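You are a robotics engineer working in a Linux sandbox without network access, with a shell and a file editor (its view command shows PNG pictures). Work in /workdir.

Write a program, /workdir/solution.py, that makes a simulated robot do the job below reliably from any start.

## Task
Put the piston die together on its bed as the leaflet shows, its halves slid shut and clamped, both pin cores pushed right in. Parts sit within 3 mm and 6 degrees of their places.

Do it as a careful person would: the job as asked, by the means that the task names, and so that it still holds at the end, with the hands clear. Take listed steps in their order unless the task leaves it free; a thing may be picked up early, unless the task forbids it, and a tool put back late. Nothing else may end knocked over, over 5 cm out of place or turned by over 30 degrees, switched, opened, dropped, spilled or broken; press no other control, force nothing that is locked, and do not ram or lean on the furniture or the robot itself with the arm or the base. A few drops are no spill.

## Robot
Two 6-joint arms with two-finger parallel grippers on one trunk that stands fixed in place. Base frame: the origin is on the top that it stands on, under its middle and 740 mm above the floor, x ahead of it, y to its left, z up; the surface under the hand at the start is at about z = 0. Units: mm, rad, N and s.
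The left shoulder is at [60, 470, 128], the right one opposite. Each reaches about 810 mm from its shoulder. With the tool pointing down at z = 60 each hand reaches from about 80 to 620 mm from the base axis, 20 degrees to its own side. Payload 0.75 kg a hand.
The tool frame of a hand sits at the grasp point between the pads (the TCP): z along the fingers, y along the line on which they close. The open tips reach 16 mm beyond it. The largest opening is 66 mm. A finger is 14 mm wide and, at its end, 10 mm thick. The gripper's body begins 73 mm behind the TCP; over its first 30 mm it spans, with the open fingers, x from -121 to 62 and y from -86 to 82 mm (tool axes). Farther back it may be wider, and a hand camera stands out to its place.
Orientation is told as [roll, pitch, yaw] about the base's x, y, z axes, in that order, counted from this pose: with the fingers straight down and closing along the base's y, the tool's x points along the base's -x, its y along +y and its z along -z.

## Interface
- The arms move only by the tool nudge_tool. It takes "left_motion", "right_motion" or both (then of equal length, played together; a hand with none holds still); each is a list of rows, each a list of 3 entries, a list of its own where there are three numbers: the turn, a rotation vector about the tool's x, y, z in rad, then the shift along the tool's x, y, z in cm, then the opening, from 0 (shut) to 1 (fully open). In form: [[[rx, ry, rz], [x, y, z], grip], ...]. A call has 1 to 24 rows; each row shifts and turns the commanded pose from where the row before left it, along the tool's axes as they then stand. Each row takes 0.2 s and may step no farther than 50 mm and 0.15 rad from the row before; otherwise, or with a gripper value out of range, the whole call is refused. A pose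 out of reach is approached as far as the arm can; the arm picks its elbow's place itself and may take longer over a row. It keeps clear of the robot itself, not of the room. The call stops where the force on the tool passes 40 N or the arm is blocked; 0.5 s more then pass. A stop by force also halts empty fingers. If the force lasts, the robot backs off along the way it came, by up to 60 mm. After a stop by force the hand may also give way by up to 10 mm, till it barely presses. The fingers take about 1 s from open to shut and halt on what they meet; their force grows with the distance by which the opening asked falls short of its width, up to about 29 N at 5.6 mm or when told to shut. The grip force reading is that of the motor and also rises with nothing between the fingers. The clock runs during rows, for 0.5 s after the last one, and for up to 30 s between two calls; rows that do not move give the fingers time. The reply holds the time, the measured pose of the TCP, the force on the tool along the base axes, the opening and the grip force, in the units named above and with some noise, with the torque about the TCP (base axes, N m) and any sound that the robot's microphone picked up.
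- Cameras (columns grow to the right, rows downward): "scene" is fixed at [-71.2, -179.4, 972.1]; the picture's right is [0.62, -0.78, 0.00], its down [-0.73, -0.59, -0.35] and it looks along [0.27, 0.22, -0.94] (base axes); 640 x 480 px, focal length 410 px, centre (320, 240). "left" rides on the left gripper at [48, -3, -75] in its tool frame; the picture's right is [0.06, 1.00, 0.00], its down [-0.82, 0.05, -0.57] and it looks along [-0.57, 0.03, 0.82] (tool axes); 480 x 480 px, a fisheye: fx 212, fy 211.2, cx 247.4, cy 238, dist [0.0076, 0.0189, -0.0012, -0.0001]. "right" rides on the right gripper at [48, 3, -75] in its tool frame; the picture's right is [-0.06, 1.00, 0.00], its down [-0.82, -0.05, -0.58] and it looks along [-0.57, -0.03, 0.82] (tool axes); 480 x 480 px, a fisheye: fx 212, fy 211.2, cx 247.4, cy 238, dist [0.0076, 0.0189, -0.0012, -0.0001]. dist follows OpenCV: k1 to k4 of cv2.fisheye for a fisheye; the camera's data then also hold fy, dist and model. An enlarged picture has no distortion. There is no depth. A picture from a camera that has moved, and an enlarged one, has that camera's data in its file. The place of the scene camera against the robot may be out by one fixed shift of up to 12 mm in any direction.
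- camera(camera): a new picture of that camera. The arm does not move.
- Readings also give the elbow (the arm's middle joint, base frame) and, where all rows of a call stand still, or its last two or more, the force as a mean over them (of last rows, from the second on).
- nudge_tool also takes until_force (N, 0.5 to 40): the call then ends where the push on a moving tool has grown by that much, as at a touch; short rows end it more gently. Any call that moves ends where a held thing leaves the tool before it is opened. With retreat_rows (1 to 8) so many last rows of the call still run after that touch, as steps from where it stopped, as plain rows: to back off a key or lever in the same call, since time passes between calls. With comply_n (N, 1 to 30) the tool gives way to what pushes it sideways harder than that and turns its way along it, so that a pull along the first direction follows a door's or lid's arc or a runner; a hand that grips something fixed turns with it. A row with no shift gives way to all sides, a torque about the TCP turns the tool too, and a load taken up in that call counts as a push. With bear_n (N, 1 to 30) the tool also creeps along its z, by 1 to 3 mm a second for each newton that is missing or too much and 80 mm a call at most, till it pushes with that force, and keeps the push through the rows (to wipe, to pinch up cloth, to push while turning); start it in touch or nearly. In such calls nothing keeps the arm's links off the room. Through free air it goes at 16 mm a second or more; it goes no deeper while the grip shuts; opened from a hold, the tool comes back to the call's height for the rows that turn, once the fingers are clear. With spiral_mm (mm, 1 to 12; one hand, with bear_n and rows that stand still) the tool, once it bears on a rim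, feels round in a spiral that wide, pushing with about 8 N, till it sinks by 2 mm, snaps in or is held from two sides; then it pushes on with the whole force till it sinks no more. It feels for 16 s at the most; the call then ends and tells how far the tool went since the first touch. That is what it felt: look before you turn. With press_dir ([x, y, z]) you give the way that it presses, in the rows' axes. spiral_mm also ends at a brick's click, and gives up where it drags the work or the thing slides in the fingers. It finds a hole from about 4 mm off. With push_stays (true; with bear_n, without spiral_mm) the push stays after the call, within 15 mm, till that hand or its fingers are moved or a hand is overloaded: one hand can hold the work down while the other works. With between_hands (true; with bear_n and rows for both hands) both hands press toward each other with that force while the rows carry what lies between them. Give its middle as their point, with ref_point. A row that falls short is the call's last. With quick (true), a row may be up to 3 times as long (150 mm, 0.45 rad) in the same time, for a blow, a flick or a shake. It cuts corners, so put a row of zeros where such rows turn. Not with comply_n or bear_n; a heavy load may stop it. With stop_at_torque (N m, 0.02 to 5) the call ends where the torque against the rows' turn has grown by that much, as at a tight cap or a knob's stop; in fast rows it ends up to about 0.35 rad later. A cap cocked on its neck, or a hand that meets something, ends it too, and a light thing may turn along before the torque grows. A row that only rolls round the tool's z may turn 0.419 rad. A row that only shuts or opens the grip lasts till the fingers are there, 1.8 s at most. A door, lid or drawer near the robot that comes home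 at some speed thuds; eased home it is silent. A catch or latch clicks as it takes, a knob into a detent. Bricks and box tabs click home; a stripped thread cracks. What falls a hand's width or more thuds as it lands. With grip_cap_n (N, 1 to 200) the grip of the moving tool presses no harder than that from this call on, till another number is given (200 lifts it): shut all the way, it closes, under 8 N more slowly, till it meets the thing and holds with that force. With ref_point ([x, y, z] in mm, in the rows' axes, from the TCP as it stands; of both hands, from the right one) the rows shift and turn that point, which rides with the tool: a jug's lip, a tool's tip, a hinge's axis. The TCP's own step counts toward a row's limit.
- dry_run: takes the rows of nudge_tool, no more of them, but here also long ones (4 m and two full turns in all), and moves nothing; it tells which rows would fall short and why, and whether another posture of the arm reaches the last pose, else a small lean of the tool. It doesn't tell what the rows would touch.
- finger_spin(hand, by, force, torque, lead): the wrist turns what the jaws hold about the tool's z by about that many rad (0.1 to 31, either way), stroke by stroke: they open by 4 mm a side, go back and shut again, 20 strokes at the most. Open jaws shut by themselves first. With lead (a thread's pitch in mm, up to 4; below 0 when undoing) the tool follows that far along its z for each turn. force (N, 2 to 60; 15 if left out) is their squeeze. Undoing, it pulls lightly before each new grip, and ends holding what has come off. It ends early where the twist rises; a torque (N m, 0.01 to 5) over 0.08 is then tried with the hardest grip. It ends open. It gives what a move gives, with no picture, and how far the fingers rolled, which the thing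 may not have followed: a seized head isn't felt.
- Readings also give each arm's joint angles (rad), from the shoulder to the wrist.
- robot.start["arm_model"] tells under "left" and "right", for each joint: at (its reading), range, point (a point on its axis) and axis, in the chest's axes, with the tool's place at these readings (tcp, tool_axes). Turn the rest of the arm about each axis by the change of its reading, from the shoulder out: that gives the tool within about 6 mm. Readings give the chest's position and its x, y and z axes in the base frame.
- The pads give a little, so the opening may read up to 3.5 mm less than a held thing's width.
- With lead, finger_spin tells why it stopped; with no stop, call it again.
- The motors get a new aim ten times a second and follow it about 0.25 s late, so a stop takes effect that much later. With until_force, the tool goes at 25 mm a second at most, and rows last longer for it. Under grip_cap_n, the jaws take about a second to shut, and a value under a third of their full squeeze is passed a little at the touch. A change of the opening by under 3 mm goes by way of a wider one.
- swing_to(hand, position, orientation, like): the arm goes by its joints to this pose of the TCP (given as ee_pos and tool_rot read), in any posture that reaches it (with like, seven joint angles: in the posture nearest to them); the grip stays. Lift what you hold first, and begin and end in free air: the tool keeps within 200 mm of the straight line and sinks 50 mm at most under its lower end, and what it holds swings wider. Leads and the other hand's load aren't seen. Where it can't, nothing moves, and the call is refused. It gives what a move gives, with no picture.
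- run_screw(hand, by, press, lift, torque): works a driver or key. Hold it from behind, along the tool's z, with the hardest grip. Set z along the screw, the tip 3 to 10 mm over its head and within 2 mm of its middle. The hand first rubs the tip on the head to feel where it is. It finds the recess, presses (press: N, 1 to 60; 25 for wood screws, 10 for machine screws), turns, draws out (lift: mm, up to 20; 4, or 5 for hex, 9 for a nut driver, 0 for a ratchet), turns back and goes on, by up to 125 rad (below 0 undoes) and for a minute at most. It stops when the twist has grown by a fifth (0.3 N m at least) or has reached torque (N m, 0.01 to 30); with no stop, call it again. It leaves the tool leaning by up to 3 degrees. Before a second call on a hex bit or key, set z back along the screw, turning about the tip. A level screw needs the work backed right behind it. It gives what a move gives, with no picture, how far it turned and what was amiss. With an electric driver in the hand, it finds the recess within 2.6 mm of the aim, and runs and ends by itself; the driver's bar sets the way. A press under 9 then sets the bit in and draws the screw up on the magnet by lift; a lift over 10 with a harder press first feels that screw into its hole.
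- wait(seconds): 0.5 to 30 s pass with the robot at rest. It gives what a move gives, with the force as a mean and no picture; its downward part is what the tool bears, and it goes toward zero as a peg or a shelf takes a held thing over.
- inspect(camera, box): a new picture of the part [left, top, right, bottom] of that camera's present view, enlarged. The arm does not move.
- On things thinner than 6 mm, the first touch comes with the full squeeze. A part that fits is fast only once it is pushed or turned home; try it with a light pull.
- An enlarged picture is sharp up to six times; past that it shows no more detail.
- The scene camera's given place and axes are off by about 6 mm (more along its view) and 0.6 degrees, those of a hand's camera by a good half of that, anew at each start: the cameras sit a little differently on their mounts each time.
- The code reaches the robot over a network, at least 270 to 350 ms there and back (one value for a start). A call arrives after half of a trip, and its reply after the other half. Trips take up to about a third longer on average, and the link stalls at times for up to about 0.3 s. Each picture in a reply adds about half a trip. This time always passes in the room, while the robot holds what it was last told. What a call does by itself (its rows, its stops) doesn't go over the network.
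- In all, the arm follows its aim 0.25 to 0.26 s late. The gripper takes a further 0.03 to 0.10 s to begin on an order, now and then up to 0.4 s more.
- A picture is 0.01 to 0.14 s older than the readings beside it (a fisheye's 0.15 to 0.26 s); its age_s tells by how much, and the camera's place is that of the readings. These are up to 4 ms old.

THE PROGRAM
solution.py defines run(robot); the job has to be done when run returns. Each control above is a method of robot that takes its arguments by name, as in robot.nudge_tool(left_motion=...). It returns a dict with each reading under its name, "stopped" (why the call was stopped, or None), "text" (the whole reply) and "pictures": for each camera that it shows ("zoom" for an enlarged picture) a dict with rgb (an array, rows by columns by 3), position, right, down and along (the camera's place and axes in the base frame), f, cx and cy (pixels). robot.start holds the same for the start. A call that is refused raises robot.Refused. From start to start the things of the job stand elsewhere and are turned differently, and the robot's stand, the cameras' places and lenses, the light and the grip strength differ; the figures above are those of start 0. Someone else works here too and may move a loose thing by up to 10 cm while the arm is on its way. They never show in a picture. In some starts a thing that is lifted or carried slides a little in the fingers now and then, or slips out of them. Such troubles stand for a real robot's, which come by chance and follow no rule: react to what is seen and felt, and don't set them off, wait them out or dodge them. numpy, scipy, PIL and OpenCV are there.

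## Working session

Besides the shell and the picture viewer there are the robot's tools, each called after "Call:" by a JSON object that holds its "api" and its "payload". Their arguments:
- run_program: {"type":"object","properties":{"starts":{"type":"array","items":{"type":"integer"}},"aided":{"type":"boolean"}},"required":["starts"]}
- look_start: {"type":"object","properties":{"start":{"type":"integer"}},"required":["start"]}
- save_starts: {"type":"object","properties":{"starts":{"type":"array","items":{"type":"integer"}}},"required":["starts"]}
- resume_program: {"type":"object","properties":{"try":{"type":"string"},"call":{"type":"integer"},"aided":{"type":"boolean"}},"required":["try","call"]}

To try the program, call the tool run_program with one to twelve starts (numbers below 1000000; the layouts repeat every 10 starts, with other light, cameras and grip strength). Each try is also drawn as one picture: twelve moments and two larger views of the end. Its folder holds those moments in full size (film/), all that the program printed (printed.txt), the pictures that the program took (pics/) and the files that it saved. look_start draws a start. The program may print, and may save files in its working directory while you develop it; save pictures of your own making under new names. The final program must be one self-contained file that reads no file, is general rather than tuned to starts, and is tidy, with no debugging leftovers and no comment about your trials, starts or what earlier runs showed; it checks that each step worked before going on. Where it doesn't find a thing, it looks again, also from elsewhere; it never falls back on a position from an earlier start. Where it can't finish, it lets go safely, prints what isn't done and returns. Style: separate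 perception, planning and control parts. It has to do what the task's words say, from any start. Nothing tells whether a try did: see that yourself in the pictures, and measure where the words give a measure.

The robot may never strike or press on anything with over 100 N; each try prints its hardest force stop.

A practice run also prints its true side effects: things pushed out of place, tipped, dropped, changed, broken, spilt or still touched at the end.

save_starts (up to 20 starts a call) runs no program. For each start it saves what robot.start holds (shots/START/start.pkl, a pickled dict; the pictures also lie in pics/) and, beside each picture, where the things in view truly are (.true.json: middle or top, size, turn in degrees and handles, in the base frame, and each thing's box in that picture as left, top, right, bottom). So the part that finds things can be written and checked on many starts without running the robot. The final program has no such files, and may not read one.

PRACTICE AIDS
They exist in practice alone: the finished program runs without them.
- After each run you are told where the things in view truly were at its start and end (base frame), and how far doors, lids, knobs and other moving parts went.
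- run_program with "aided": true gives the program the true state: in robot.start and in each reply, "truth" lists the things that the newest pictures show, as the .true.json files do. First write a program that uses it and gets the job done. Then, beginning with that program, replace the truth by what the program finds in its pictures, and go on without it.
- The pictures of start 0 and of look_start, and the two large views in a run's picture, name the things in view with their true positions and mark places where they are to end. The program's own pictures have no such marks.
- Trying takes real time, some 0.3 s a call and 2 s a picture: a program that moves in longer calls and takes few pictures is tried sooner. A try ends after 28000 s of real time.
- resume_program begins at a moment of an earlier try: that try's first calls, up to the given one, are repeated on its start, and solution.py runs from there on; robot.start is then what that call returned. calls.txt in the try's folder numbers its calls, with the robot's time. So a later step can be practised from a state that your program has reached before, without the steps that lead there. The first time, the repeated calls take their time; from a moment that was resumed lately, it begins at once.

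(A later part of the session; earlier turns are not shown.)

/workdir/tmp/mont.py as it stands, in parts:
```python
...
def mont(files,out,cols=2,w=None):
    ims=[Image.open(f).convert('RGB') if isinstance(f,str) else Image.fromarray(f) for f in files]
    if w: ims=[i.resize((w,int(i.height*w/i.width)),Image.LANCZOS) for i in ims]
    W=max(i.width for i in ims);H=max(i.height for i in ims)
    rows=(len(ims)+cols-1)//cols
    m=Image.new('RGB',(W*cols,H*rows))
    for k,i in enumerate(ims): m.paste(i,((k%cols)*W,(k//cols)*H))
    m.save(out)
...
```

```bash
cd /workdir; cat dev/models0.py; cat dev/tools.py dev/base.py dev/env.py
```

```text
# parametric models for measuring
TABLE,DARK,STEEL,BRASS,IRON,CREAM,RUST,RED,BLUE,PINK,CLAY,WHITE,BLACK=range(13)
LAY=Pose(R=turn([-np.pi/2,0,0]))  # z -> +y
def bolt(x,y,z,r=4.8,h=0.6): return turned([(r,z),(r,z+h)],STEEL,count=16,x=x,y=y)
def bed(fx0=-115,fx1=91,fy=98,fz=10,bx0=-89,bx1=65,bz=20,r0=-67.5,r1=43.5,rw=10,rt=2,rh=6,rh2=8,ry=96,dr=23,dz=24,mx=13,my=5,sx=9.8,sy=4.3,so=12.6,boltx0=-105,boltx1=81,bolty=88,br=4.8,bh=.6):
    f=prism(rectangle(fx0,fx1,-fy,fy),0,fz,DARK)+prism(rectangle(bx0,bx1,-fy,fy),fz,bz,DARK)
    for x0,x1,a,b in ((r0-rw,r0,0,rt),(r1,r1+rw,rt,0)):
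        f+=solid([(rectangle(x0,x1,-ry,ry),bz),(rectangle(x0,x1,-ry,ry),bz+rh),(rectangle(x0+a,x1-b,-ry,ry),bz+rh2)],BRASS)
    holes=[[(oblong(a,b,0,y),dz),(oblong(a,b,0,y),dz-3.5)] for a,b,y in ((mx,my,0),(sx,sy,so),(sx,sy,-so))]
    f+=prism(circle(dr,count=28),bz,dz,STEEL,holes)
    for x in (boltx0,boltx1):
        for y in (-bolty,bolty): f+=bolt(x,y,fz,br,bh)
    return f
def plate(hx,hy,z,bx,by,br):
    return prism(oblong(hx,hy),0,z,DARK)+[f for x in (-bx,bx) for y in (-by,by) for f in bolt(x,y,z,br)]
def corerack(hx=31.5,hy=75,z=3,bx=24.5,by=68,br=4.8,kx=19,ky=74,kz=17): return plate(hx,hy,z,bx,by,br)+prism(oblong(kx,ky),z,kz,DARK)
def pinrack(hx=26,hy=32,z=3,bx=19,by=25,br=4.8): return plate(hx,hy,z,bx,by,br)
def dowelrack(hx=52,hy=17,z=3,bx=45,by=10,br=4.8,kx=38,ky=12,kz=14): return plate(hx,hy,z,bx,by,br)+prism(oblong(kx,ky),z,kz,DARK)
def segment(r,y0,y1,n=4):
    a0,a1=np.degrees(np.arcsin([y0/r,y1/r])); return np.r_[arc(r,a0,a1,n),arc(r,180-a1,180-a0,n)]
def side(r=19,y0=6.2,y1=17,h=34,c=3,cz=3,y2=15,tx=9,ty=3.5,to=12.6,tz=12):
    return solid([(segment(r,y0,y1),0),(segment(r,y0,y1),h-cz),(segment(r-c,y0,y2),h)],CREAM)+prism(oblong(tx,ty,0,to),-tz,0,CREAM)
def wedge(r=19,y=6,h=34,c=3,cz=3,y2=5,tx=12,ty=4.2,tz=12):
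    return solid([(segment(r,-y,y,3),0),(segment(r,-y,y,3),h-cz),(segment(r-c,-y2,y2,3),h)],RUST)+prism(oblong(tx,ty),-tz,0,RUST)
def half(x0=-67,x1=43,ya=35,xc=-7,yc=38,xd=-31,yd=17,ye=16,rb=23.5,rr=27,zr=38,h=48,hx=32,hy=25,hr=5.6,bx=-50,br=13,bz=37,t0=-87,t1=63,ty=7,tz0=22,tz1=46,tc=3,tcz=3,pr=11,py=44,pz=22,ph=6.8,px=0,sr=5):
    def outline(r,b): return np.r_[[[x1,0],[x1,ya],[xc,yc],[xd,yd],[x0,ye],[x0,0]],arc(b,180,0,11,bx),arc(r,180,0,15)]
    f=prism(outline(rb,sr),0,bz-1,IRON)+prism(outline(rb,br),bz-1,zr,IRON)+prism(outline(rr,br),zr,h,IRON,[[(circle(hr,hx,hy,16),h),(circle(hr,hx,hy,16),zr+1)]])
    for a,b in ((t0,x0),(x1,t1)): f+=solid([(rectangle(a,b,0,ty),tz0),(rectangle(a,b,0,ty),tz1-tcz),(rectangle(a,b,0,ty-tc),tz1)],IRON)
    return f+moved(turned([(pr,30),(pr,py)],IRON,[(ph,py),(ph,38.5)]),Pose([px,0,pz])@LAY)
def clamp(hx=15,hy=8,h=34,s=7.3,zs=20,s0=10,zc=5,ly=7.7,lx=14.8):
    f=prism(oblong(hx,hy),zs,h,RED)
    for k in (0,180): f+=moved(solid([(rectangle(s0,lx,-ly,ly),0),(rectangle(s,lx,-ly,ly),zc),(rectangle(s,lx,-ly,ly),zs)],RED),placed(yaw=k))
    return f
def pin(r=6,R=11,l=26,c=1,L=18,C=1): return moved(turned([(r-c,-l),(r,c-l),(r,0)],STEEL)+turned([(R-C,0),(R,C),(R,L-C),(R-C,L)],BRASS),LAY)
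def dowel(r=5,c=1.2,h=30): return turned([(r-c,0),(r,c),(r,h-c),(r-c,h)],STEEL,count=20)
def ring(R=26,r=21,h=10): return turned([(R,0),(R,h)],BLACK,[(r,h),(r,0)],32)
def crown(R=32,hx=32,hy=25,hr=6,e=9.5,t=8,B=18,b=14,h=24,zb=9,c=8,a=65):
    o=np.r_[arc(R,a+20,340-a,15),arc(e,-a-20,0,6,hx,-hy),arc(e,0,a+20,6,hx,hy)]
    return prism(o,0,t,BLUE,[[(circle(hr,hx,y,16),t),(circle(hr,hx,y,16),0)] for y in (-hy,hy)])+turned([(B,t),(B,h)],BLUE,[(b,h),(b,zb),(c,zb),(c,t+.2)],32)
def foam(r=12,h=17,c=1): return turned([(r-c,0),(r,c),(r,h-c),(r-c,h)],PINK)
def cup(r0=15,z1=20,r1=15.5,z2=30,r2=21,h=40,R=21,ri=18): return turned([(r0,0),(r1,z1),(r2,z2),(R,h)],CLAY,[(ri,h),(ri-6,15)],32)
def sleeve(r=13,ri=8.5,h=36): return turned([(r,0),(r,h)],WHITE,[(ri,h),(ri,0)],32)
MIRROR=Pose(R=np.diag([1.,-1,1]))
def rhalf(**k): return moved(half(**k),MIRROR)
rhalf.__signature__=__import__('inspect').signature(half)
def finger(w=4.25,t=1.3,W=23,yi=5.8,yo=40,Wo=23,z=16,y0=0,az=-1.5,ax=2,bx=19):
    zb=-45.
    inner=lambda x,h:[x,y0+(yi-y0)*(z-h)/(z-zb),h]
    base=[[-W,yi,zb],[W,yi,zb],[Wo,yo,zb],[-Wo,yo,zb]]; tip=[[-w,y0,z],[w,y0,z],[w,t,z],[-w,t,z]]
    return walls_between([np.array(base),np.array(tip)],BLACK)+[([tip],BLACK),([base[::-1]],BLACK)]
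def knuckle(): return prism(rectangle(-28,25,7,48),-72,-44.9,BLACK)
def palm(): return prism(rectangle(-121,25,-86,86),-103,-69,BLACK)
KN,PALM=Mesh(knuckle()),Mesh(palm())
def finger(w=5.2,wf=5.2,t=1.3,W=26,Wf=26.8,yi=6.3,yo=30,Wo=18,z=16,y0=-.3):
    zb=-45.
    base=[[-Wf,yi,zb],[W,yi,zb],[Wo,yo,zb],[-Wo,yo,zb]]; tip=[[-wf,y0,z],[w,y0,z],[w,t,z],[-wf,t,z]]
    return walls_between([np.array(base),np.array(tip)],BLACK)+[([tip],BLACK),([base[::-1]],BLACK)]
def finger(w=9.1,wf=.8,t=1.0,W=20.3,Wf=24.8,yi=6.63,yo=31.8,Wo=19.9,z=16,y0=-.38):
    zb=-45.
    base=[[-Wf,yi,zb],[W,yi,zb],[Wo,yo,zb],[-Wo,yo,zb]]; tip=[[-wf,y0,z],[w,y0,z],[w,t,z],[-wf,t,z]]
    return walls_between([np.array(base),np.array(tip)],BLACK)+[([tip],BLACK),([base[::-1]],BLACK)]
def bed(fx0=-114.7,fx1=89.3,fy=97.9,fz=10.4,bx0=-89.8,bx1=63.9,bz=21.2,r0=-68.7,r1=43.2,rw=8.5,rt=1.2,ro=1.2,rh=6.8,rh2=8,ry=96,dr=23.5,dz=26.2,mx=12.8,my=4.8,sx=9.6,sy=4.06,so=12.8,boltx0=-103.9,boltx1=79,bolty=87,br=5,bh=.5):
    f=prism(rectangle(fx0,fx1,-fy,fy),0,fz,DARK)+prism(rectangle(bx0,bx1,-fy,fy),fz,bz,DARK)
    for x0,x1,a,b in ((r0-rw,r0,ro,rt),(r1,r1+rw,rt,ro)):
        f+=solid([(rectangle(x0,x1,-ry,ry),bz),(rectangle(x0,x1,-ry,ry),bz+rh),(rectangle(x0+a,x1-b,-ry+1,ry-1),bz+rh2)],BRASS)
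    holes=[[(oblong(a,b,0,y),dz),(oblong(a,b,0,y),dz-4.5)] for a,b,y in ((mx,my,0),(sx,sy,so),(sx,sy,-so))]
    f+=prism(circle(dr,count=28),bz,dz,STEEL,holes)
    for x in (boltx0,boltx1):
        for y in (-bolty,bolty): f+=bolt(x,y,fz,br,bh)
    return f
def half(x0=-65.7,x1=40.3,ya=35.8,xc=-11.7,xd=-29.8,yd=16.8,rb=23.9,rr=26.4,rc=27.2,zr=38,h=47.4,hx=28.7,hy=25.8,hr=5.3,bx=-49.9,br=12.3,bc=13.3,bz=38.8,t0=-87.5,t1=62,ty=7.65,tz0=25.9,tz1=45.5,tc=2,tcz=2,pr=11,py=44.2,pz=21,ph=7.6,px=0,sr=4.7):
    def outline(r,b): return np.r_[[[x1,0],[x1,ya],[xc,ya],[xd,yd],[x0,yd],[x0,0]],arc(b,180,0,11,bx),arc(r,180,0,15)]
    f=prism(outline(rb,sr),0,zr,IRON)+prism(outline(rr,sr),zr,bz,IRON)+solid([(outline(rr,br),bz),(outline(rr,br),h-1),(outline(rc,bc),h)],IRON,[[(circle(hr,hx,hy,16),h),(circle(hr,hx,hy,16),bz+.3)]])
    for a,b in ((t0,x0),(x1,t1)): f+=solid([(rectangle(a,b,0,ty),tz0),(rectangle(a,b,0,ty),tz1-tcz),(rectangle(a,b,0,ty-tc),tz1)],IRON)
    return f+moved(turned([(pr,30),(pr,py)],IRON,[(ph,py),(ph,36.5)]),Pose([px,0,pz])@LAY)
def rhalf(**k): return moved(half(**k),MIRROR)
rhalf.__signature__=__import__('inspect').signature(half)
def crown(R=31,hx=28.9,hy=25.9,hr=5.9,e=9.5,t=9.5,B=18.75,Bc=18,b=13.2,bc=14,h=23.5,zb=9.9,c=8.4,a=72):
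    o=np.r_[arc(R,a+20,340-a,15),arc(e,-a-20,0,6,hx,-hy),arc(e,0,a+20,6,hx,hy)]
    return prism(o,0,t,BLUE,[[(circle(hr,hx,y,16),t),(circle(hr,hx,y,16),0)] for y in (-hy,hy)])+turned([(B,t),(B,h-.8),(Bc,h)],BLUE,[(bc,h),(b,h-.8),(b,zb),(c,zb),(c,t+.05)],32)
def dowel(r=5,c=1.2,h=30,cz=1.2): return turned([(r-c,0),(r,cz),(r,h-cz),(r-c,h)],STEEL,count=20)
def pin(r=6,R=11,l=26,c=1.4,L=18,C=1): return moved(turned([(r-c,-l),(r,c-l),(r,0)],STEEL)+turned([(R-C,0),(R,C),(R,L-C),(R-C,L)],BRASS),LAY)
def clamp(hx=15,hy=7.9,h=33.8,s=8.6,zs=17.2,s0=10.5,zc=3.6,c=.8):
    f=solid([(oblong(hx,hy),zs),(oblong(hx,hy),h-c),(oblong(hx-c,hy-c),h)],RED)
    for k in (0,180): f+=moved(solid([(rectangle(s0,hx,-hy,hy),0),(rectangle(s,hx,-hy,hy),zc),(rectangle(s,hx,-hy,hy),zs)],RED),placed(yaw=k))
    return f
def ring(R=25.8,r=21.2,h=9.6,c=.6): return turned([(R,0),(R,h-c),(R-c,h)],BLACK,[(r+c,h),(r,h-c),(r,0)],32)
def foam(r=12,h=16.5,c=.8): return turned([(r,0),(r,h-c),(r-c,h)],PINK)
def cup(r0=15.9,z1=18,r1=15.9,z2=32,r2=20.5,h=39.8,R=21.1,ri=17.9): return turned([(r0,0),(r1,z1),(r2,z2),(R,h)],CLAY,[(ri,h),(ri-6,2)],32)
def sleeve(r=13,ri=8,h=35.5,c=.6): return turned([(r,0),(r,h-c),(r-c,h)],WHITE,[(ri,h),(ri,0)],32)
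def corerack(hx=31.7,hy=74.9,z=3,bx=23.8,by=67,br=5,kx=17.8,ky=74.8,kz=19): return plate(hx,hy,z,bx,by,br)+prism(oblong(kx,ky),z,kz,DARK)
def pinrack(hx=25.7,hy=31.8,z=3,bx=19,by=25,br=5): return plate(hx,hy,z,bx,by,br)
def dowelrack(hx=51.7,hy=17.9,z=3,bx=44,by=10,br=5,kx=36.8,ky=12.8,kz=13): return plate(hx,hy,z,bx,by,br)+prism(oblong(kx,ky),z,kz,DARK)
def side(r=19.2,y0=6.5,y1=17.3,h=33.6,c=2.4,cz=3,y2=15.3,z0=2,tx=9,ty=3.5,to=12.6,tz=12):
    return solid([(segment(r,y0,y1),z0),(segment(r,y0,y1),h-cz),(segment(r-c,y0,y2),h)],CREAM)+prism(oblong(tx,ty,0,to),-tz,z0,CREAM)
def wedge(r=19,y=6,h=33.6,c=2,cz=3,y2=5.9,z0=2,tx=12,ty=4.2,tz=12):
    return solid([(segment(r,-y,y,3),z0),(segment(r,-y,y,3),h-cz),(segment(r-c,-y2,y2,3),h)],RUST)+prism(oblong(tx,ty),-tz,z0,RUST)

FITTED=dict(bed=dict(fx0=-114.65, fx1=89.49, fy=97.84, fz=10.09, bx0=-89.72, bx1=64.04, bz=21.06, r0=-68.79, r1=42.95, rw=8.43, rt=0.27, ro=0.1, rh=7.84, rh2=8.30, ry=95.84, dr=23.53, dz=26.30, mx=12.99, my=4.96, sx=9.77, sy=4.26, so=12.83, boltx0=-103.88, boltx1=79.09, bolty=86.95, br=5.00, bh=0.90))
import sys,glob,inspect as _i
sys.path.insert(0,'/workdir/tmp')
from lg import pics,loadpic,mont
np.set_printoptions(precision=2,suppress=True,linewidth=170)
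def campose(d):
    R=np.array([d['right'],d['down'],d['along']]).T; u,_,v=np.linalg.svd(R); return Pose(d['position'],u@v)
def overlay(ps,scale=1,crop=None):
    im=np.ascontiguousarray(cv2.resize(ps.picture.rgb,None,fx=scale,fy=scale,interpolation=cv2.INTER_CUBIC))
    hit=((ps.trust>0.1)&(np.abs(ps.misses())<1.3)).any(1) if hasattr(ps,'trust') and len(ps) else np.zeros(len(ps),bool)
    for u,h in zip(ps.pixels(),hit):
        x,y=np.rint((u+.5)*scale-.5).astype(int); im[max(y,0):y+(2 if scale>1 else 1),max(x,0):x+(2 if scale>1 else 1)]=(0,255,0) if h else (255,0,255)
    if crop: im=im[crop[1]*scale:crop[3]*scale,crop[0]*scale:crop[2]*scale]
    return im
def aim(picture,camera,bodies,reach):
    ps=EdgePoints(picture,camera,bodies); sh=best_shift(ps,reach); c=ps.pixels().mean(0)
    a,b=picture.rays([c,c+sh]); camera.pose=Pose(camera.pose.t,camera.pose.R@turn(np.cross(b,a))); return sh
class Shape:
    def __init__(s,fn,free=None,fixed=(),**kw):
        s.fn=fn; s.p={k:float(v.default) for k,v in _i.signature(fn).parameters.items()}; s.p.update(kw); s.p0=dict(s.p)
        s.free=[k for k in (free if free is not None else s.p) if k not in fixed]; s.users=[]; s.build()
    def build(s):
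        s.mesh=Mesh(s.fn(**s.p))
        for b in s.users: b.mesh=s.mesh
    def body(s,pl,**k): b=Body(s.mesh,pl,**k); s.users.append(b); return b
def shapefit(views,shapes,reaches=(6,4,3,3),spacing=4,sig=2.0):
    for reach in reaches:
        sets=[EdgePoints(*v,spacing) for v in views]; sets=[p for p in sets if len(p)]
        for p in sets: p.search(reach)
        D={}
        for s in shapes:
            for k in s.free:
                m=Mesh(s.fn(**{**s.p,k:s.p[k]+.002}))
                D[s,k]=(m.points-s.mesh.points)/.002 if m.points.shape==s.mesh.points.shape else print('topology',k) or s.mesh.points*0
        keys=list(D); delta=np.zeros(len(keys)); dl=[]
        for p in sets:
            d=np.zeros((len(keys),len(p),3))
            for j,(s,k) in enumerate(keys):
                for n,b in enumerate(p.bodies):
                    if b in s.users:
                        o=p.owner==n; e=s.mesh.edges[p.edge[o]]; f=p.fraction[o][:,None]; d[j,o]=D[s,k][e[:,0]]*(1-f)+D[s,k][e[:,1]]*f
            dl.append(d)
        for blur in np.geomspace(reach/2,max(.8,reach/8),5):
            terms=[(p.slopes(),*p.pull(blur)) for p in sets]
            free=list({pl:None for sl,_,_ in terms for pl in sl}); n=6*len(free); N=n+len(keys); A=np.zeros((N,N)); v=np.zeros(N)
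            for p,d,(sl,w,way) in zip(sets,dl,terms):
                J=np.zeros((len(p),N))
                for pl,b in sl.items(): i=free.index(pl)*6; J[:,i:i+6]=b
                seen=p.in_camera(); here=p.picture.project(seen)
                g=np.stack([((p.picture.project(seen+.01*a)-here)*p.normal).sum(1) for a in np.eye(3)],1)*100@p.camera.pose.R.T
                for m in np.unique(p.owner): g[p.owner==m]=g[p.owner==m]@p.bodies[m].pose.R
                J[:,n:]=(d*g).sum(2).T; w=w/max(blur,1)**2
                A+=J.T@(J*w[:,None]); v+=J.T@(w*way)
            for i,pl in enumerate(free): A[6*i:6*i+6,6*i:6*i+6]+=pl.information; v[6*i:6*i+6]+=pl.information@pl.prior.minus(pl.pose)
            for j,(s,k) in enumerate(keys): A[n+j,n+j]+=sig**-2; v[n+j]+=(s.p0[k]-s.p[k]-delta[j])/sig**2
            C=np.linalg.inv(A); st=C@v
            for i,pl in enumerate(free): pl.pose=pl.pose.stepped(st[6*i:6*i+6])
            delta+=st[n:]
            for p,d in zip(sets,dl): p.local=p.local+np.einsum('j,jnk->nk',st[n:],d)
        for j,(s,k) in enumerate(keys): s.p[k]+=delta[j]
        for s in shapes: s.build()
    sd=np.sqrt(np.diag(C))[n:]
    for s in shapes: print(s.fn.__name__,', '.join(f'{k}={s.p[k]:.2f}'+('?' if sd[j]>.25 else '') for j,(t,k) in enumerate(keys) if t is s))
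    return sets
def mosaic(run,scale=5):
    Z=pics(run,'zoom','mosaic'); S=[p for p in pics(run,'scene')][-1]
    im=cv2.resize(S['rgb'],None,fx=scale,fy=scale,interpolation=cv2.INTER_CUBIC)
    for z in Z:
        x0=int(round(S['cx']*scale-z['cx'])); y0=int(round(S['cy']*scale-z['cy'])); im[y0:y0+480,x0:x0+640]=z['rgb']
    d=dict(S); d.update(rgb=im,f=Z[0]['f'],cx=S['cx']*scale,cy=S['cy']*scale); return d
def crop(d,P,half,cam=None,out=480):
    pc=Picture({**d,'rgb':d['rgb'][:8,:8]}); cam=cam or campose(d); q=cam.inverse(np.array([P],float)); u=pc.project(q)[0]; h=half*d['f']/q[0,2]
    s=out/(2*h); M=np.array([[s,0,-s*(u[0]-h)],[0,s,-s*(u[1]-h)]]); return cv2.warpAffine(d['rgb'],M,(out,out),flags=cv2.INTER_CUBIC)
def gam(im,g=.6): return (255*(im/255.)**g).astype(np.uint8)
def tool(s,h): return Pose(s[h+'_ee_pos'],Rotation.from_euler('xyz',s[h+'_tool_rot']).as_matrix()@np.diag([-1.,1,-1]))
def fingers(FS,gap,pl,matched=True):
    out=[]
    for m in (Pose(),MIRROR):
        o=m@Pose([0,gap/2,0]); out+=[FS.body(pl,offset=o,matched=matched),Body(KN,pl,False,o)]
    return out+[Body(PALM,pl,False)]
import numpy as np, cv2, pickle, time, math
from scipy.spatial.transform import Rotation as Rot
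R0=np.diag([-1.,1,-1])
def rpy(r=0,p=0,y=0): return Rot.from_euler('xyz',[r,p,y]).as_matrix()@R0
def rv(R): return Rot.from_matrix(R).as_rotvec()
def ex(v): return Rot.from_rotvec(v).as_matrix()
def project(pic,P):
    P=np.atleast_2d(P).astype(float)
    q=(P-pic['position'])@np.array([pic['right'],pic['down'],pic['along']]).T
    if pic.get('model')=='fisheye':
        r=np.hypot(q[:,0],q[:,1])+1e-9; th=np.arctan2(r,q[:,2]); k=pic['dist']
        d=th*(1+k[0]*th**2+k[1]*th**4+k[2]*th**6+k[3]*th**8)
        return np.c_[pic['cx']+pic['f']*d*q[:,0]/r,pic['cy']+pic['fy']*d*q[:,1]/r]
    return np.c_[pic['cx']+pic['f']*q[:,0]/q[:,2],pic['cy']+pic['f']*q[:,1]/q[:,2]]
class Log:
    def __init__(s,robot): s.robot=robot; s.items=[('start',{},robot.start)]; s.start=robot.start; s.Refused=robot.Refused; s.tag=''
    def __getattr__(s,name):
        def f(**k):
            r=getattr(s.robot,name)(**k); r['tag']=s.tag; s.items.append((name,k,r)); return r
        return f
    def save(s): pickle.dump(s.items,open('log.pkl','wb'))
class Arm:
    def __init__(s,robot,h):
        s.robot=robot; s.h=h; s.r=robot.start
        s.p=np.array(s.r[h+'_ee_pos']); s.R=rpy(*s.r[h+'_tool_rot']); s.g=min(1,s.r[h+'_finger_gap']/66)
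        pic=s.r['pictures'].get(h)
        if pic:
            s.cam_t=s.R.T@(pic['position']-s.p); s.cam_R=s.R.T@np.array([pic['right'],pic['down'],pic['along']]).T; s.pic=pic
    @property
    def mp(s): return np.array(s.r[s.h+'_ee_pos'])
    @property
    def mR(s): return rpy(*s.r[s.h+'_tool_rot'])
    def row(s,p,R,g=None):
        if g is not None: s.g=g
        out=[rv(s.R.T@R).tolist(),(s.R.T@(p-s.p)/10).tolist(),float(s.g)]
        s.p=np.array(p,float); s.R=R; return out
    def send(s,rows,**k):
        for i in range(0,len(rows),24):
            s.r=s.robot.nudge_tool(**{s.h+'_motion':rows[i:i+24]},**k)
            if s.r['stopped']: print('STOP',s.h,s.r['stopped']); s.p=s.mp; s.R=s.mR; break
        return s.r
    def rows(s,p,R=None,g=None,step=40,turn=.13):
        R=s.R if R is None else R; p=np.array(p,float); p0,Rs=s.p.copy(),s.R.copy(); w=rv(Rs.T@R)
        n=max(1,math.ceil(np.linalg.norm(p-p0)/step),math.ceil(np.linalg.norm(w)/turn))
        return [s.row(p0+(p-p0)*i/n,Rs@ex(w*i/n),g) for i in range(1,n+1)]
    def go(s,p,R=None,g=None,hold=0,step=40,**k):
        rows=s.rows(p,R,g,step); rows+=[s.row(s.p,s.R) for _ in range(hold)]
        return s.send(rows,**k)
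    def campic(s):
        C=s.mR@s.cam_R; d=dict(s.pic); d.update(position=s.mp+s.mR@s.cam_t,right=C[:,0],down=C[:,1],along=C[:,2]); return d
    def zoom(s,P,half):
        u=project(s.campic(),P)[0]
        return s.robot.inspect(camera=s.h,box=[int(u[0]-half),int(u[1]-half),int(u[0]+half),int(u[1]+half)])['pictures']['zoom']
    def shot(s): return s.robot.camera(camera=s.h)['pictures'][s.h]
import glob
for f in ['src/10_geometry.py','src/30_vision.py','src/40_kin.py','dev/models0.py','dev/tools.py']: exec(compile(open('/workdir/'+f).read(),f,'exec'))
```

```bash
cd /workdir; cat tmp/t1.py tmp/lg.py tmp/mont.py; cat dev/exp1.py; ls shots/0 shots/0/pics start0/pics pics; cat shots/0/pics/*scene.true.json | head -c 5000
```

```text
exec(open('dev/env.py').read())
import json,pickle,os
S={f.__name__:Shape(f) for f in (bed,corerack,pinrack,dowelrack,side,wedge,half,rhalf,clamp,pin,dowel,ring,crown,foam,cup,sleeve)}
S['side'].free=[k for k in S['side'].free if k[0]!='t']; S['wedge'].free=[k for k in S['wedge'].free if k[0]!='t']
def world(start):
    T=json.load(open(f'shots/{start}/pics/000_scene.true.json'))['things']; dy=T[2]['centre'][1]-320; B={}
    flat=lambda p,s=.4,a=.4:Placement(p,[s,s,.01,.01,.01,a])
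    def add(n,shape,pl,off=None): B[n]=S[shape].body(pl,offset=off)
    o=Pose([0,dy,0])
    for n,sh in (('bed','bed'),('cr','corerack'),('p1','pinrack'),('p2','pinrack'),('dr','dowelrack')): add(n,sh,Placement(o@FIX[n],[1,.5,.01,.01,.01,.01] if n=='bed' else [.3,.3,.01,.01,.01,.01]))
    for i,t in enumerate(T):
        n=t['name']; x,y,z=t['centre']; yaw=t['yaw']+90
        if n=='side core': add(f'side{i}','side',flat(placed(x,y,17,yaw+180)),Pose([0,-11.6,0]))
        elif n=='wedge core': add('wedge','wedge',flat(placed(x,y,17,yaw)))
        elif n=='left die half': add('lh','half',flat(placed(x,y,0,yaw)),Pose([12,-22,0]))
        elif n=='right die half': add('rh','rhalf',flat(placed(x,y,0,yaw)),Pose([12,22,0]))
        elif n=='die clamp': add(f'clamp{i}','clamp',flat(placed(x,y,0,yaw-90)))
        elif n=='pin core': add(f'pin{i}','pin',Placement(placed(x,y,15,yaw-90),[.4,.5,.4,.1,.1,.1]),Pose([0,4,0]))
        elif n=='dowel': add(f'dowel{i}','dowel',flat(placed(x,y,4)))
        elif n=='crown die': add('crown','crown',flat(placed(x,y,0,yaw),1),Pose([-5,0,0]))
        else: k={'ring insert':'ring','feeder sleeve':'sleeve','foam filter':'foam','pouring cup':'cup'}[n]; add(k,k,flat(placed(x,y,0,yaw)))
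    return B
FIX=dict(bed=placed(210,0),cr=placed(275,320),p1=placed(170,286),p2=placed(170,-286),dr=placed(230,-385))
if __name__=='__main__':
    views=[]; WB={}
    for st in (1,3,7,12):
        m=mosaic(f'006_start{st}'); B=WB[st]=world(st); bodies=list(B.values())
        small=dict(m); small.update(rgb=cv2.resize(m['rgb'],None,fx=.2,fy=.2,interpolation=cv2.INTER_AREA),f=m['f']/5,cx=m['cx']/5,cy=m['cy']/5)
        cam=Placement(campose(m),[6,6,6,.6,.6,.6]); pa=Picture(small); pm=Picture(m)
        sh=aim(pa,cam,bodies,15); fit([(pa,cam,bodies)],(5,4,3),3); ps=fit([(pm,cam,bodies)],(10,6))
        d=cam.pose.minus(cam.prior); print(st,sh,d[:3],np.degrees(d[3:]),[p.support() for p in ps])
        views.append((pm,cam,bodies))
    sets=shapefit(views,list(S.values()),(10,8,6,4,3),sig=1.5)
    for st,B in WB.items(): print(st,{k:B[k].placement.pose.t[:2] for k in FIX})
    ims=[]
    for p,st in zip(sets,WB):
        im=overlay(p); np.save(f'tmp/ov{st}.npy',im); pickle.dump((p.camera.pose.t,p.camera.pose.R,p.picture.focal,p.picture.centre),open(f'tmp/cam{st}.pkl','wb'))
    pickle.dump({k:s.p for k,s in S.items()},open('tmp/shapes.pkl','wb'))
    def c(i,name,half):
        p=sets[i]; b=list(WB.values())[i][name]; q=p.camera.pose.inverse(b.pose(b.mesh.centre)); u=p.picture.project(q).astype(int); h=int(half*p.picture.focal[0]/q[2])
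        return cv2.resize(gam(overlay(p)[max(0,u[1]-h):u[1]+h,max(0,u[0]-h):u[0]+h]),(480,480),interpolation=cv2.INTER_CUBIC)
    mont([c(1,'lh',80),c(1,'rh',70),c(1,'cr',80),c(3,'rh',80),c(1,'crown',50),c(1,'cup',40)],'tmp/a.png',3)
import pickle,sys,numpy as np
sys.path.insert(0,'/workdir/tmp'); sys.path.insert(0,'/workdir/dev')
from mont import mont
def pics(run,kind=None,tag=None):
    it=pickle.load(open(f'/workdir/runs/{run}/log.pkl','rb')); out=[]; last=it[0][2]
    for i,(n,k,r) in enumerate(it):
        if 't' in r: last=r
        for c,p in r.get('pictures',{}).items():
            p=dict(p); p.update(kind=c,cam=k.get('camera',c),tag=r.get('tag',''),i=i,read=last)
            if (kind is None or c==kind) and (tag is None or p['tag']==tag): out.append(p)
    return out
import json,cv2
def loadpic(f):
    d=json.load(open(f+'.json')); d={k:(np.array(v) if isinstance(v,list) else v) for k,v in d.items()}
    d['rgb']=cv2.imread(f+'.png')[...,::-1].copy(); return d
def back(p,u,z):
    d=p['along']+p['right']*(u[0]-p['cx'])/p['f']+p['down']*(u[1]-p['cy'])/p['f']
    return p['position']+d*(z-p['position'][2])/d[2]
import sys
from PIL import Image
def mont(files,out,cols=2,w=None):
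    ims=[Image.open(f).convert('RGB') if isinstance(f,str) else Image.fromarray(f) for f in files]
    if w: ims=[i.resize((w,int(i.height*w/i.width)),Image.LANCZOS) for i in ims]
    W=max(i.width for i in ims);H=max(i.height for i in ims)
    rows=(len(ims)+cols-1)//cols
    m=Image.new('RGB',(W*cols,H*rows))
    for k,i in enumerate(ims): m.paste(i,((k%cols)*W,(k//cols)*H))
    m.save(out)
if __name__=='__main__':
    mont(sys.argv[4:],sys.argv[1],int(sys.argv[2]),int(sys.argv[3]) or None)
def run(robot):
    robot=Log(robot)
    try:
        rng=np.random.default_rng(1)
        L,Rr=Arm(robot,'left'),Arm(robot,'right')
        for a,c,yaw,away in ((L,[200,30,110],-1.2,[300,470,200]),(Rr,[200,-30,110],1.2,[300,-470,200])):
            a.go([a.p[0]-60,a.p[1],250]); a.go(c,rpy(0,0,yaw),hold=2)
            for i in range(36):
                s=[30,10,4][i%3]
                p=np.array(c)+rng.uniform(-1,1,3)*s; R=rpy(*(rng.uniform(-1,1,3)*s/300+[0,0,yaw]))
                robot.tag=('mv',a.h,p,R); a.go(p,R,step=10)
                if i%4==0: robot.tag=('hold',a.h,p,R); a.go(p,R,hold=2)
                robot.tag='pic'; a.shot()
            a.go(away,rpy())
    finally: robot.save()
pics:

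shots/0:
pics
start.pkl

shots/0/pics:
000_left.json
000_left.png
000_left.true.json
000_right.json
000_right.png
000_right.true.json
000_scene.json
000_scene.png
000_scene.true.json

start0/pics:
000_left.json
000_left.png
000_right.json
000_right.png
000_scene.json
000_scene.png
{"time_s": 0.0, "things": [{"name": "side core", "centre": [275.0, 421.0, 28.0], "size": [11.0, 36.0, 46.0], "yaw": 90.0, "tilt": 0, "foot_top_z": [5.0, 51.0]}, {"name": "side core", "centre": [275.0, 319.0, 28.0], "size": [11.0, 36.0, 46.0], "yaw": -90.0, "tilt": 0, "foot_top_z": [5.0, 51.0], "box": [245, 149, 257, 164]}, {"name": "wedge core", "centre": [275.0, 370.0, 28.0], "size": [12.0, 38.0, 46.0], "yaw": -90.0, "tilt": 0, "foot_top_z": [5.0, 51.0]}, {"name": "left die half", "centre": [235.0, 186.0, 24.0], "size": [44.0, 150.0, 48.0], "yaw": -103.0, "tilt": 0, "foot_top_z": [0.0, 48.0], "box": [260, 178, 310, 221]}, {"name": "die clamp", "centre": [69.0, 140.0, 17.0], "size": [30.0, 16.0, 34.0], "yaw": -73.0, "tilt": 0, "foot_top_z": [0.0, 34.0], "box": [245, 251, 260, 265]}, {"name": "pin core", "centre": [170.0, 336.0, 15.0], "size": [22.0, 22.0, 44.0], "yaw": 0.0, "tilt": 90, "foot_top_z": [4.0, 26.0], "box": [213, 177, 229, 191]}, {"name": "dowel", "centre": [206.0, -335.0, 19.0], "size": [10.0, 10.0, 30.0], "yaw": -90.0, "tilt": 0, "foot_top_z": [4.0, 34.0], "box": [447, 333, 454, 339]}, {"name": "right die half", "centre": [268.0, -101.0, 24.0], "size": [44.0, 150.0, 48.0], "yaw": -106.0, "tilt": 0, "foot_top_z": [0.0, 48.0], "box": [351, 227, 404, 268]}, {"name": "die clamp", "centre": [108.0, 283.0, 17.0], "size": [30.0, 16.0, 34.0], "yaw": -94.0, "tilt": 0, "foot_top_z": [0.0, 34.0], "box": [212, 205, 228, 222]}, {"name": "pin core", "centre": [170.0, -236.0, 15.0], "size": [22.0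, 22.0, 44.0], "yaw": 180.0, "tilt": 90, "foot_top_z": [4.0, 26.0], "box": [396, 314, 415, 332]}, {"name": "dowel", "centre": [254.0, -335.0, 19.0], "size": [10.0, 10.0, 30.0], "yaw": -90.0, "tilt": 0, "foot_top_z": [4.0, 34.0], "box": [458, 316, 465, 322]}, {"name": "ring insert", "centre": [32.0, 334.0, 5.0], "size": [52.0, 52.0, 10.0], "yaw": -81.0, "tilt": 0, "foot_top_z": [0.0, 10.0], "box": [175, 216, 197, 236]}, {"name": "crown die", "centre": [368.0, -226.0, 12.0], "size": [73.0, 70.0, 24.0], "yaw": -96.0, "tilt": 0, "foot_top_z": [0.0, 24.0], "box": [432, 238, 465, 270]}, {"name": "feeder sleeve", "centre": [9.0, -105.0, 18.0], "size": [26.0, 26.0, 36.0], "yaw": -66.0, "tilt": 0, "foot_top_z": [0.0, 36.0], "box": [310, 335, 322, 349]}, {"name": "foam filter", "centre": [8.0, -162.0, 9.0], "size": [24.0, 24.0, 17.0], "yaw": -98.0, "tilt": 0, "foot_top_z": [0.0, 17.0], "box": [331, 353, 342, 365]}, {"name": "pouring cup", "centre": [41.0, -274.0, 20.0], "size": [42.0, 42.0, 40.0], "yaw": -121.0, "tilt": 0, "foot_top_z": [0.0, 40.0], "box": [377, 369, 398, 389]}]}
```

View /workdir/start0/pics/000_scene.png

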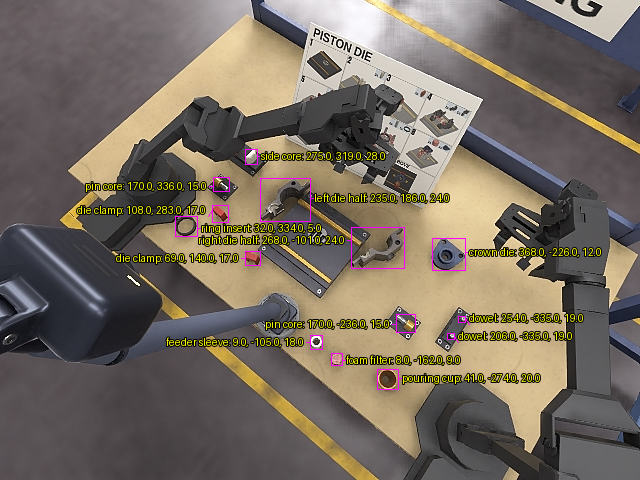

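```bash
cd /workdir; ls runs/005_start9 runs/005_start9/pics | head -100; ls runs/004_start11/pics runs/003_start11/pics runs/002_start1/pics| head -80; cat runs/005_start9/printed.txt | tail -30
```

```text
runs/005_start9:
calls.txt
film
film.png
log.pkl
pics
printed.txt
solution.py

runs/005_start9/pics:
000_left.json
000_left.png
000_right.json
000_right.png
000_scene.json
000_scene.png
002_left.json
002_left.png
003_zoom.json
003_zoom.png
006_left.json
006_left.png
007_zoom.json
007_zoom.png
009_left.json
009_left.png
010_zoom.json
010_zoom.png
013_left.json
013_left.png
014_zoom.json
014_zoom.png
017_left.json
017_left.png
018_zoom.json
018_zoom.png
020_left.json
020_left.png
021_zoom.json
021_zoom.png
024_left.json
024_left.png
025_zoom.json
025_zoom.png
027_left.json
027_left.png
028_zoom.json
028_zoom.png
031_left.json
031_left.png
032_zoom.json
032_zoom.png
035_left.json
035_left.png
036_zoom.json
036_zoom.png
038_left.json
038_left.png
039_zoom.json
039_zoom.png
042_left.json
042_left.png
043_zoom.json
043_zoom.png
045_left.json
045_left.png
046_zoom.json
046_zoom.png
049_left.json
049_left.png
050_zoom.json
050_zoom.png
052_left.json
052_left.png
053_zoom.json
053_zoom.png
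056_left.json
056_left.png
057_zoom.json
057_zoom.png
059_left.json
059_left.png
060_zoom.json
060_zoom.png
063_left.json
063_left.png
064_zoom.json
064_zoom.png
066_left.json
066_left.png
067_zoom.json
067_zoom.png
072_right.json
072_right.png
074_zoom.json
074_zoom.png
076_right.json
076_right.png
077_zoom.json
077_zoom.png
runs/002_start1/pics:
000_left.json
000_left.png
000_right.json
000_right.png
000_scene.json
000_scene.png

runs/003_start11/pics:
000_left.json
000_left.png
000_right.json
000_right.png
000_scene.json
000_scene.png
001_zoom.json
001_zoom.png
002_zoom.json
002_zoom.png
003_zoom.json
003_zoom.png
004_zoom.json
004_zoom.png
005_zoom.json
005_zoom.png
006_zoom.json
006_zoom.png
007_zoom.json
007_zoom.png
008_zoom.json
008_zoom.png
009_zoom.json
009_zoom.png

runs/004_start11/pics:
000_left.json
000_left.png
000_right.json
000_right.png
000_scene.json
000_scene.png
064_right.json
064_right.png
066_zoom.json
066_zoom.png
067_zoom.json
067_zoom.png
068_zoom.json
068_zoom.png
lhalf 60 [157. 140.  98.] [156.5 142.4  98.3] [-0.007, 0.002, 1.046] []
lhalf 120 [209. 142.  98.] [201.3 146.   98.6] [0.004, 0.005, 1.904] ['left hand out of reach, approached as far as the arm can: row 8 (row 8: joint 6 at its end (1 is at the shoulder); short by 1.0 mm and 0.07 rad)']
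lhalf 0 [230. 189. 130.] [231.5 183.7 127.6] [-0.007, 0.012, -0.187] []
lpin 0 [118. 283.  95.] [139.5 297.5  95.6] [-0.01, 0.005, -0.183] []
lpin -60 [142. 330.  95.] [170.7 337.2  95.4] [-0.009, -0.016, -1.225] []
cores -60 [247. 364. 100.] [275.4 355.7  98.3] [-0.021, -0.01, -1.232] []
cores 0 [223. 317. 100.] [248.3 312.   98.9] [-0.017, 0.007, -0.187] []
cores 60 [251. 274. 100.] [266.8 267.5  98.8] [0.0, 0.017, 0.862] []
clamp 0 [ 37. 273.  95.] [ 59.  300.7  95.7] [-0.016, -0.006, -0.18] []
clamp -60 [ 61. 320.  95.] [ 90.3 342.6  94.9] [-0.004, -0.023, -1.229] []
clamp -110 [104. 326.  95.] [129.9 344.8  92.1] [0.0, -0.009, -2.1] []
ring -110 [ 29. 326.  95.] [117.1 342.6  95.6] [0.01, -0.017, -2.102] ["left hand out of reach, approached as far as the arm can: row 1 (row 1: the arm would meet the robot's body; short by 20.0 mm and 0.0 rad)"]
rhalf 0 [ 158. -166.   97.] [ 160.1 -166.6   98.2] [0.0, -0.003, 0.002] []
rhalf 60 [ 182. -214.   97.] [ 183.3 -212.6   94. ] [-0.01, 0.009, 1.044] []
rhalf 120 [ 235. -216.   97.] [ 235.3 -217.3   96.4] [-0.002, 0.007, 2.098] []
rhalf -60 [ 187. -122.   97.] [ 188.3 -124.1   96.4] [0.005, -0.007, -1.042] []
rhalf -120 [ 240. -124.   97.] [ 236.6 -127.1   96.2] [0.002, -0.003, -1.96] ['right hand out of reach, approached as far as the arm can: row 9 (row 9: joint 6 at its end (1 is at the shoulder); short by 4.0 mm and 0.122 rad)']
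rhalf 0 [ 258. -172.  129.] [ 262.5 -168.4  123.9] [-0.007, 0.009, 0.126] []
crown 0 [ 263. -288.   91.] [ 280.3 -284.5   88.6] [-0.002, 0.014, 0.126] []
crown 70 [ 295. -340.   91.] [ 316.5 -332.9   89.6] [0.011, -0.002, 1.351] []
dowels 70 [ 209. -434.   94.] [ 246.9 -434.1   92.1] [0.007, -0.009, 1.351] []
dowels 0 [ 177. -382.   94.] [ 207.8 -388.    94.1] [0.007, 0.005, 0.129] []
foam 80 [  63. -280.   94.] [  82.8 -304.6   92.9] [-0.002, -0.002, 1.518] []
cup 90 [   8. -291.   94.] [  30.2 -317.7   94.9] [-0.009, -0.003, 1.697] []
sleeve 90 [ 67. -90.  94.] [  62.2 -115.4   93.2] [-0.007, 0.002, 1.699] []
65.9
45.9
26.2
12.9
0.0
```

```bash
cd /workdir; python -c "
import pickle,numpy as np
s=pickle.load(open('shots/0/start.pkl','rb'))
for k,v in s.items():
    if k!='pictures': print(k,v)
for k,v in s['pictures'].items(): print(k,{a:b for a,b in v.items() if a!='rgb'})
"
```

```text
stopped None
text t: 0.0
left_ee_pos: [287.0, 27.6, 264.0]
left_tool_rot: [0.016, 0.007, -0.007]
left_contact_force: [0.8, -1.5, 1.1]
left_wrist_torque: [0.07, 0.05, 0.01]
left_finger_gap: 65.9
left_grasp_force: 0.0
left_joint angles: [1.096, 0.682, 0.0, 0.401, 0.0, 2.075, 1.089]
left_elbow: [169.1, 258.2, 324.6]
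right_ee_pos: [336.5, -321.9, 247.0]
right_tool_rot: [-0.007, 0.01, 0.002]
right_contact_force: [0.4, 0.0, 0.8]
right_wrist_torque: [-0.02, 0.0, -0.03]
right_finger_gap: 66.1
right_grasp_force: 0.0
right_joint angles: [0.492, -0.141, 0.0, 1.67, 0.0, 1.627, 0.49]
right_elbow: [78.1, -462.1, 432.3]
chest position: [0.1, -0.1, 128.1]
chest axes: [[1.0, -0.0002, 0.0], [0.0002, 1.0, 0.0], [0.0, 0.0, 1.0]]
t 0.0
left_ee_pos [287.0, 27.6, 264.0]
left_tool_rot [0.016, 0.007, -0.007]
left_contact_force [0.8, -1.5, 1.1]
left_wrist_torque [0.07, 0.05, 0.01]
left_finger_gap 65.9
left_grasp_force 0.0
left_joint angles [1.096, 0.682, 0.0, 0.401, 0.0, 2.075, 1.089]
left_elbow [169.1, 258.2, 324.6]
right_ee_pos [336.5, -321.9, 247.0]
right_tool_rot [-0.007, 0.01, 0.002]
right_contact_force [0.4, 0.0, 0.8]
right_wrist_torque [-0.02, 0.0, -0.03]
right_finger_gap 66.1
right_grasp_force 0.0
right_joint angles [0.492, -0.141, 0.0, 1.67, 0.0, 1.627, 0.49]
right_elbow [78.1, -462.1, 432.3]
chest position [0.1, -0.1, 128.1]
chest axes [[1.0, -0.0002, 0.0], [0.0002, 1.0, 0.0], [0.0, 0.0, 1.0]]
arm_model {'left': {'at': [1.09694, 0.68242, 0.0, 0.40125, 0.00017, 2.07537, 1.08943], 'range': [[-3.05433, 3.05433], [-1.81514, 1.22173], [0.0, 0.0], [0.03491, 3.10669], [-3.05433, 3.05433], [-1.8326, 2.19911], [-3.05433, 3.05433]], 'point': [[60.0, 470.0, -48.0], [60.0, 470.0, 0.0], [60.0, 470.0, 0.0], [167.4, 260.5, 195.3], [248.1, 103.3, 288.9], [288.4, 24.6, 335.7], [287.6, 26.2, 230.9]], 'axis': [[0.0, 0.0, -1.0], [0.8898, 0.4564, 0.0], [0.0, 0.0, 0.0], [0.8898, 0.4564, 0.0], [-0.4033, 0.7863, -0.468], [0.8898, 0.4563, -0.0002], [0.0082, -0.0156, 0.9998]], 'slides': [False, False, False, False, False, False, False], 'tcp': [286.9, 27.7, 136.0], 'tool_axes': [[-1.0, 0.0067, 0.0075], [0.0068, 0.9999, 0.0155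], [-0.0074, 0.0156, -0.9999]]}, 'right': {'at': [0.49271, -0.14224, 0.0, 1.66941, -0.0007, 1.62682, 0.49061], 'range': [[-3.05433, 3.05433], [-1.81514, 1.22173], [0.0, 0.0], [0.03491, 3.10669], [-3.05433, 3.05433], [-1.8326, 2.19911], [-3.05433, 3.05433]], 'point': [[60.0, -470.0, -48.0], [60.0, -470.0, 0.0], [60.0, -470.0, 0.0], [74.5, -462.2, 305.4], [250.5, -367.7, 314.2], [338.5, -320.5, 318.5], [337.4, -321.1, 213.8]], 'axis': [[0.0, 0.0, 1.0], [-0.473, 0.8811, 0.0], [0.0, 0.0, 0.0], [-0.473, 0.8811, 0.0], [0.8802, 0.4726, 0.0436], [-0.473, 0.8811, -0.0006], [-0.0106, -0.0064, -0.9999]], 'slides': [False, False, False, False, False, False, False], 'tcp': [336.5, -321.7, 118.8], 'tool_axes': [[-1.0, -0.0012, 0.0098], [-0.0013, 1.0, -0.0064], [-0.0098, -0.0064, -0.9999]]}}
scene {'position': array([ -71.2, -179.4,  972.1]), 'right': array([ 0.6245, -0.781 ,  0.    ]), 'down': array([-0.7318, -0.5852, -0.3492]), 'along': array([ 0.2727,  0.2181, -0.937 ]), 'f': 410.0, 'cx': 320.0, 'cy': 240.0, 'age_s': 0.036}
right {'position': array([ 289.2, -318.1,  321.9]), 'right': array([ 0.0591,  0.9982, -0.0051]), 'down': array([ 0.823 , -0.0459,  0.5662]), 'along': array([ 0.565 , -0.0377, -0.8243]), 'f': 212.0, 'cx': 247.4, 'cy': 238.0, 'fy': 211.2, 'dist': array([ 0.0076,  0.0189, -0.0012, -0.0001]), 'model': 'fisheye', 'age_s': 0.192}
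left {'position': array([239.1,  23.4, 338. ]), 'right': array([-0.0526,  0.9985,  0.0177]), 'down': array([0.8218, 0.0331, 0.5688]), 'along': array([ 0.5673,  0.0446, -0.8223]), 'f': 212.0, 'cx': 247.4, 'cy': 238.0, 'fy': 211.2, 'dist': array([ 0.0076,  0.0189, -0.0012, -0.0001]), 'model': 'fisheye', 'age_s': 0.225}
```

```bash
cd /workdir; python - <<'E'
exec(open('dev/env.py').read())
mont([f'runs/003_start11/pics/00{i}_zoom.png' for i in range(1,10)],'tmp/a.png',3,560)
E
```

```text
(no output)
```

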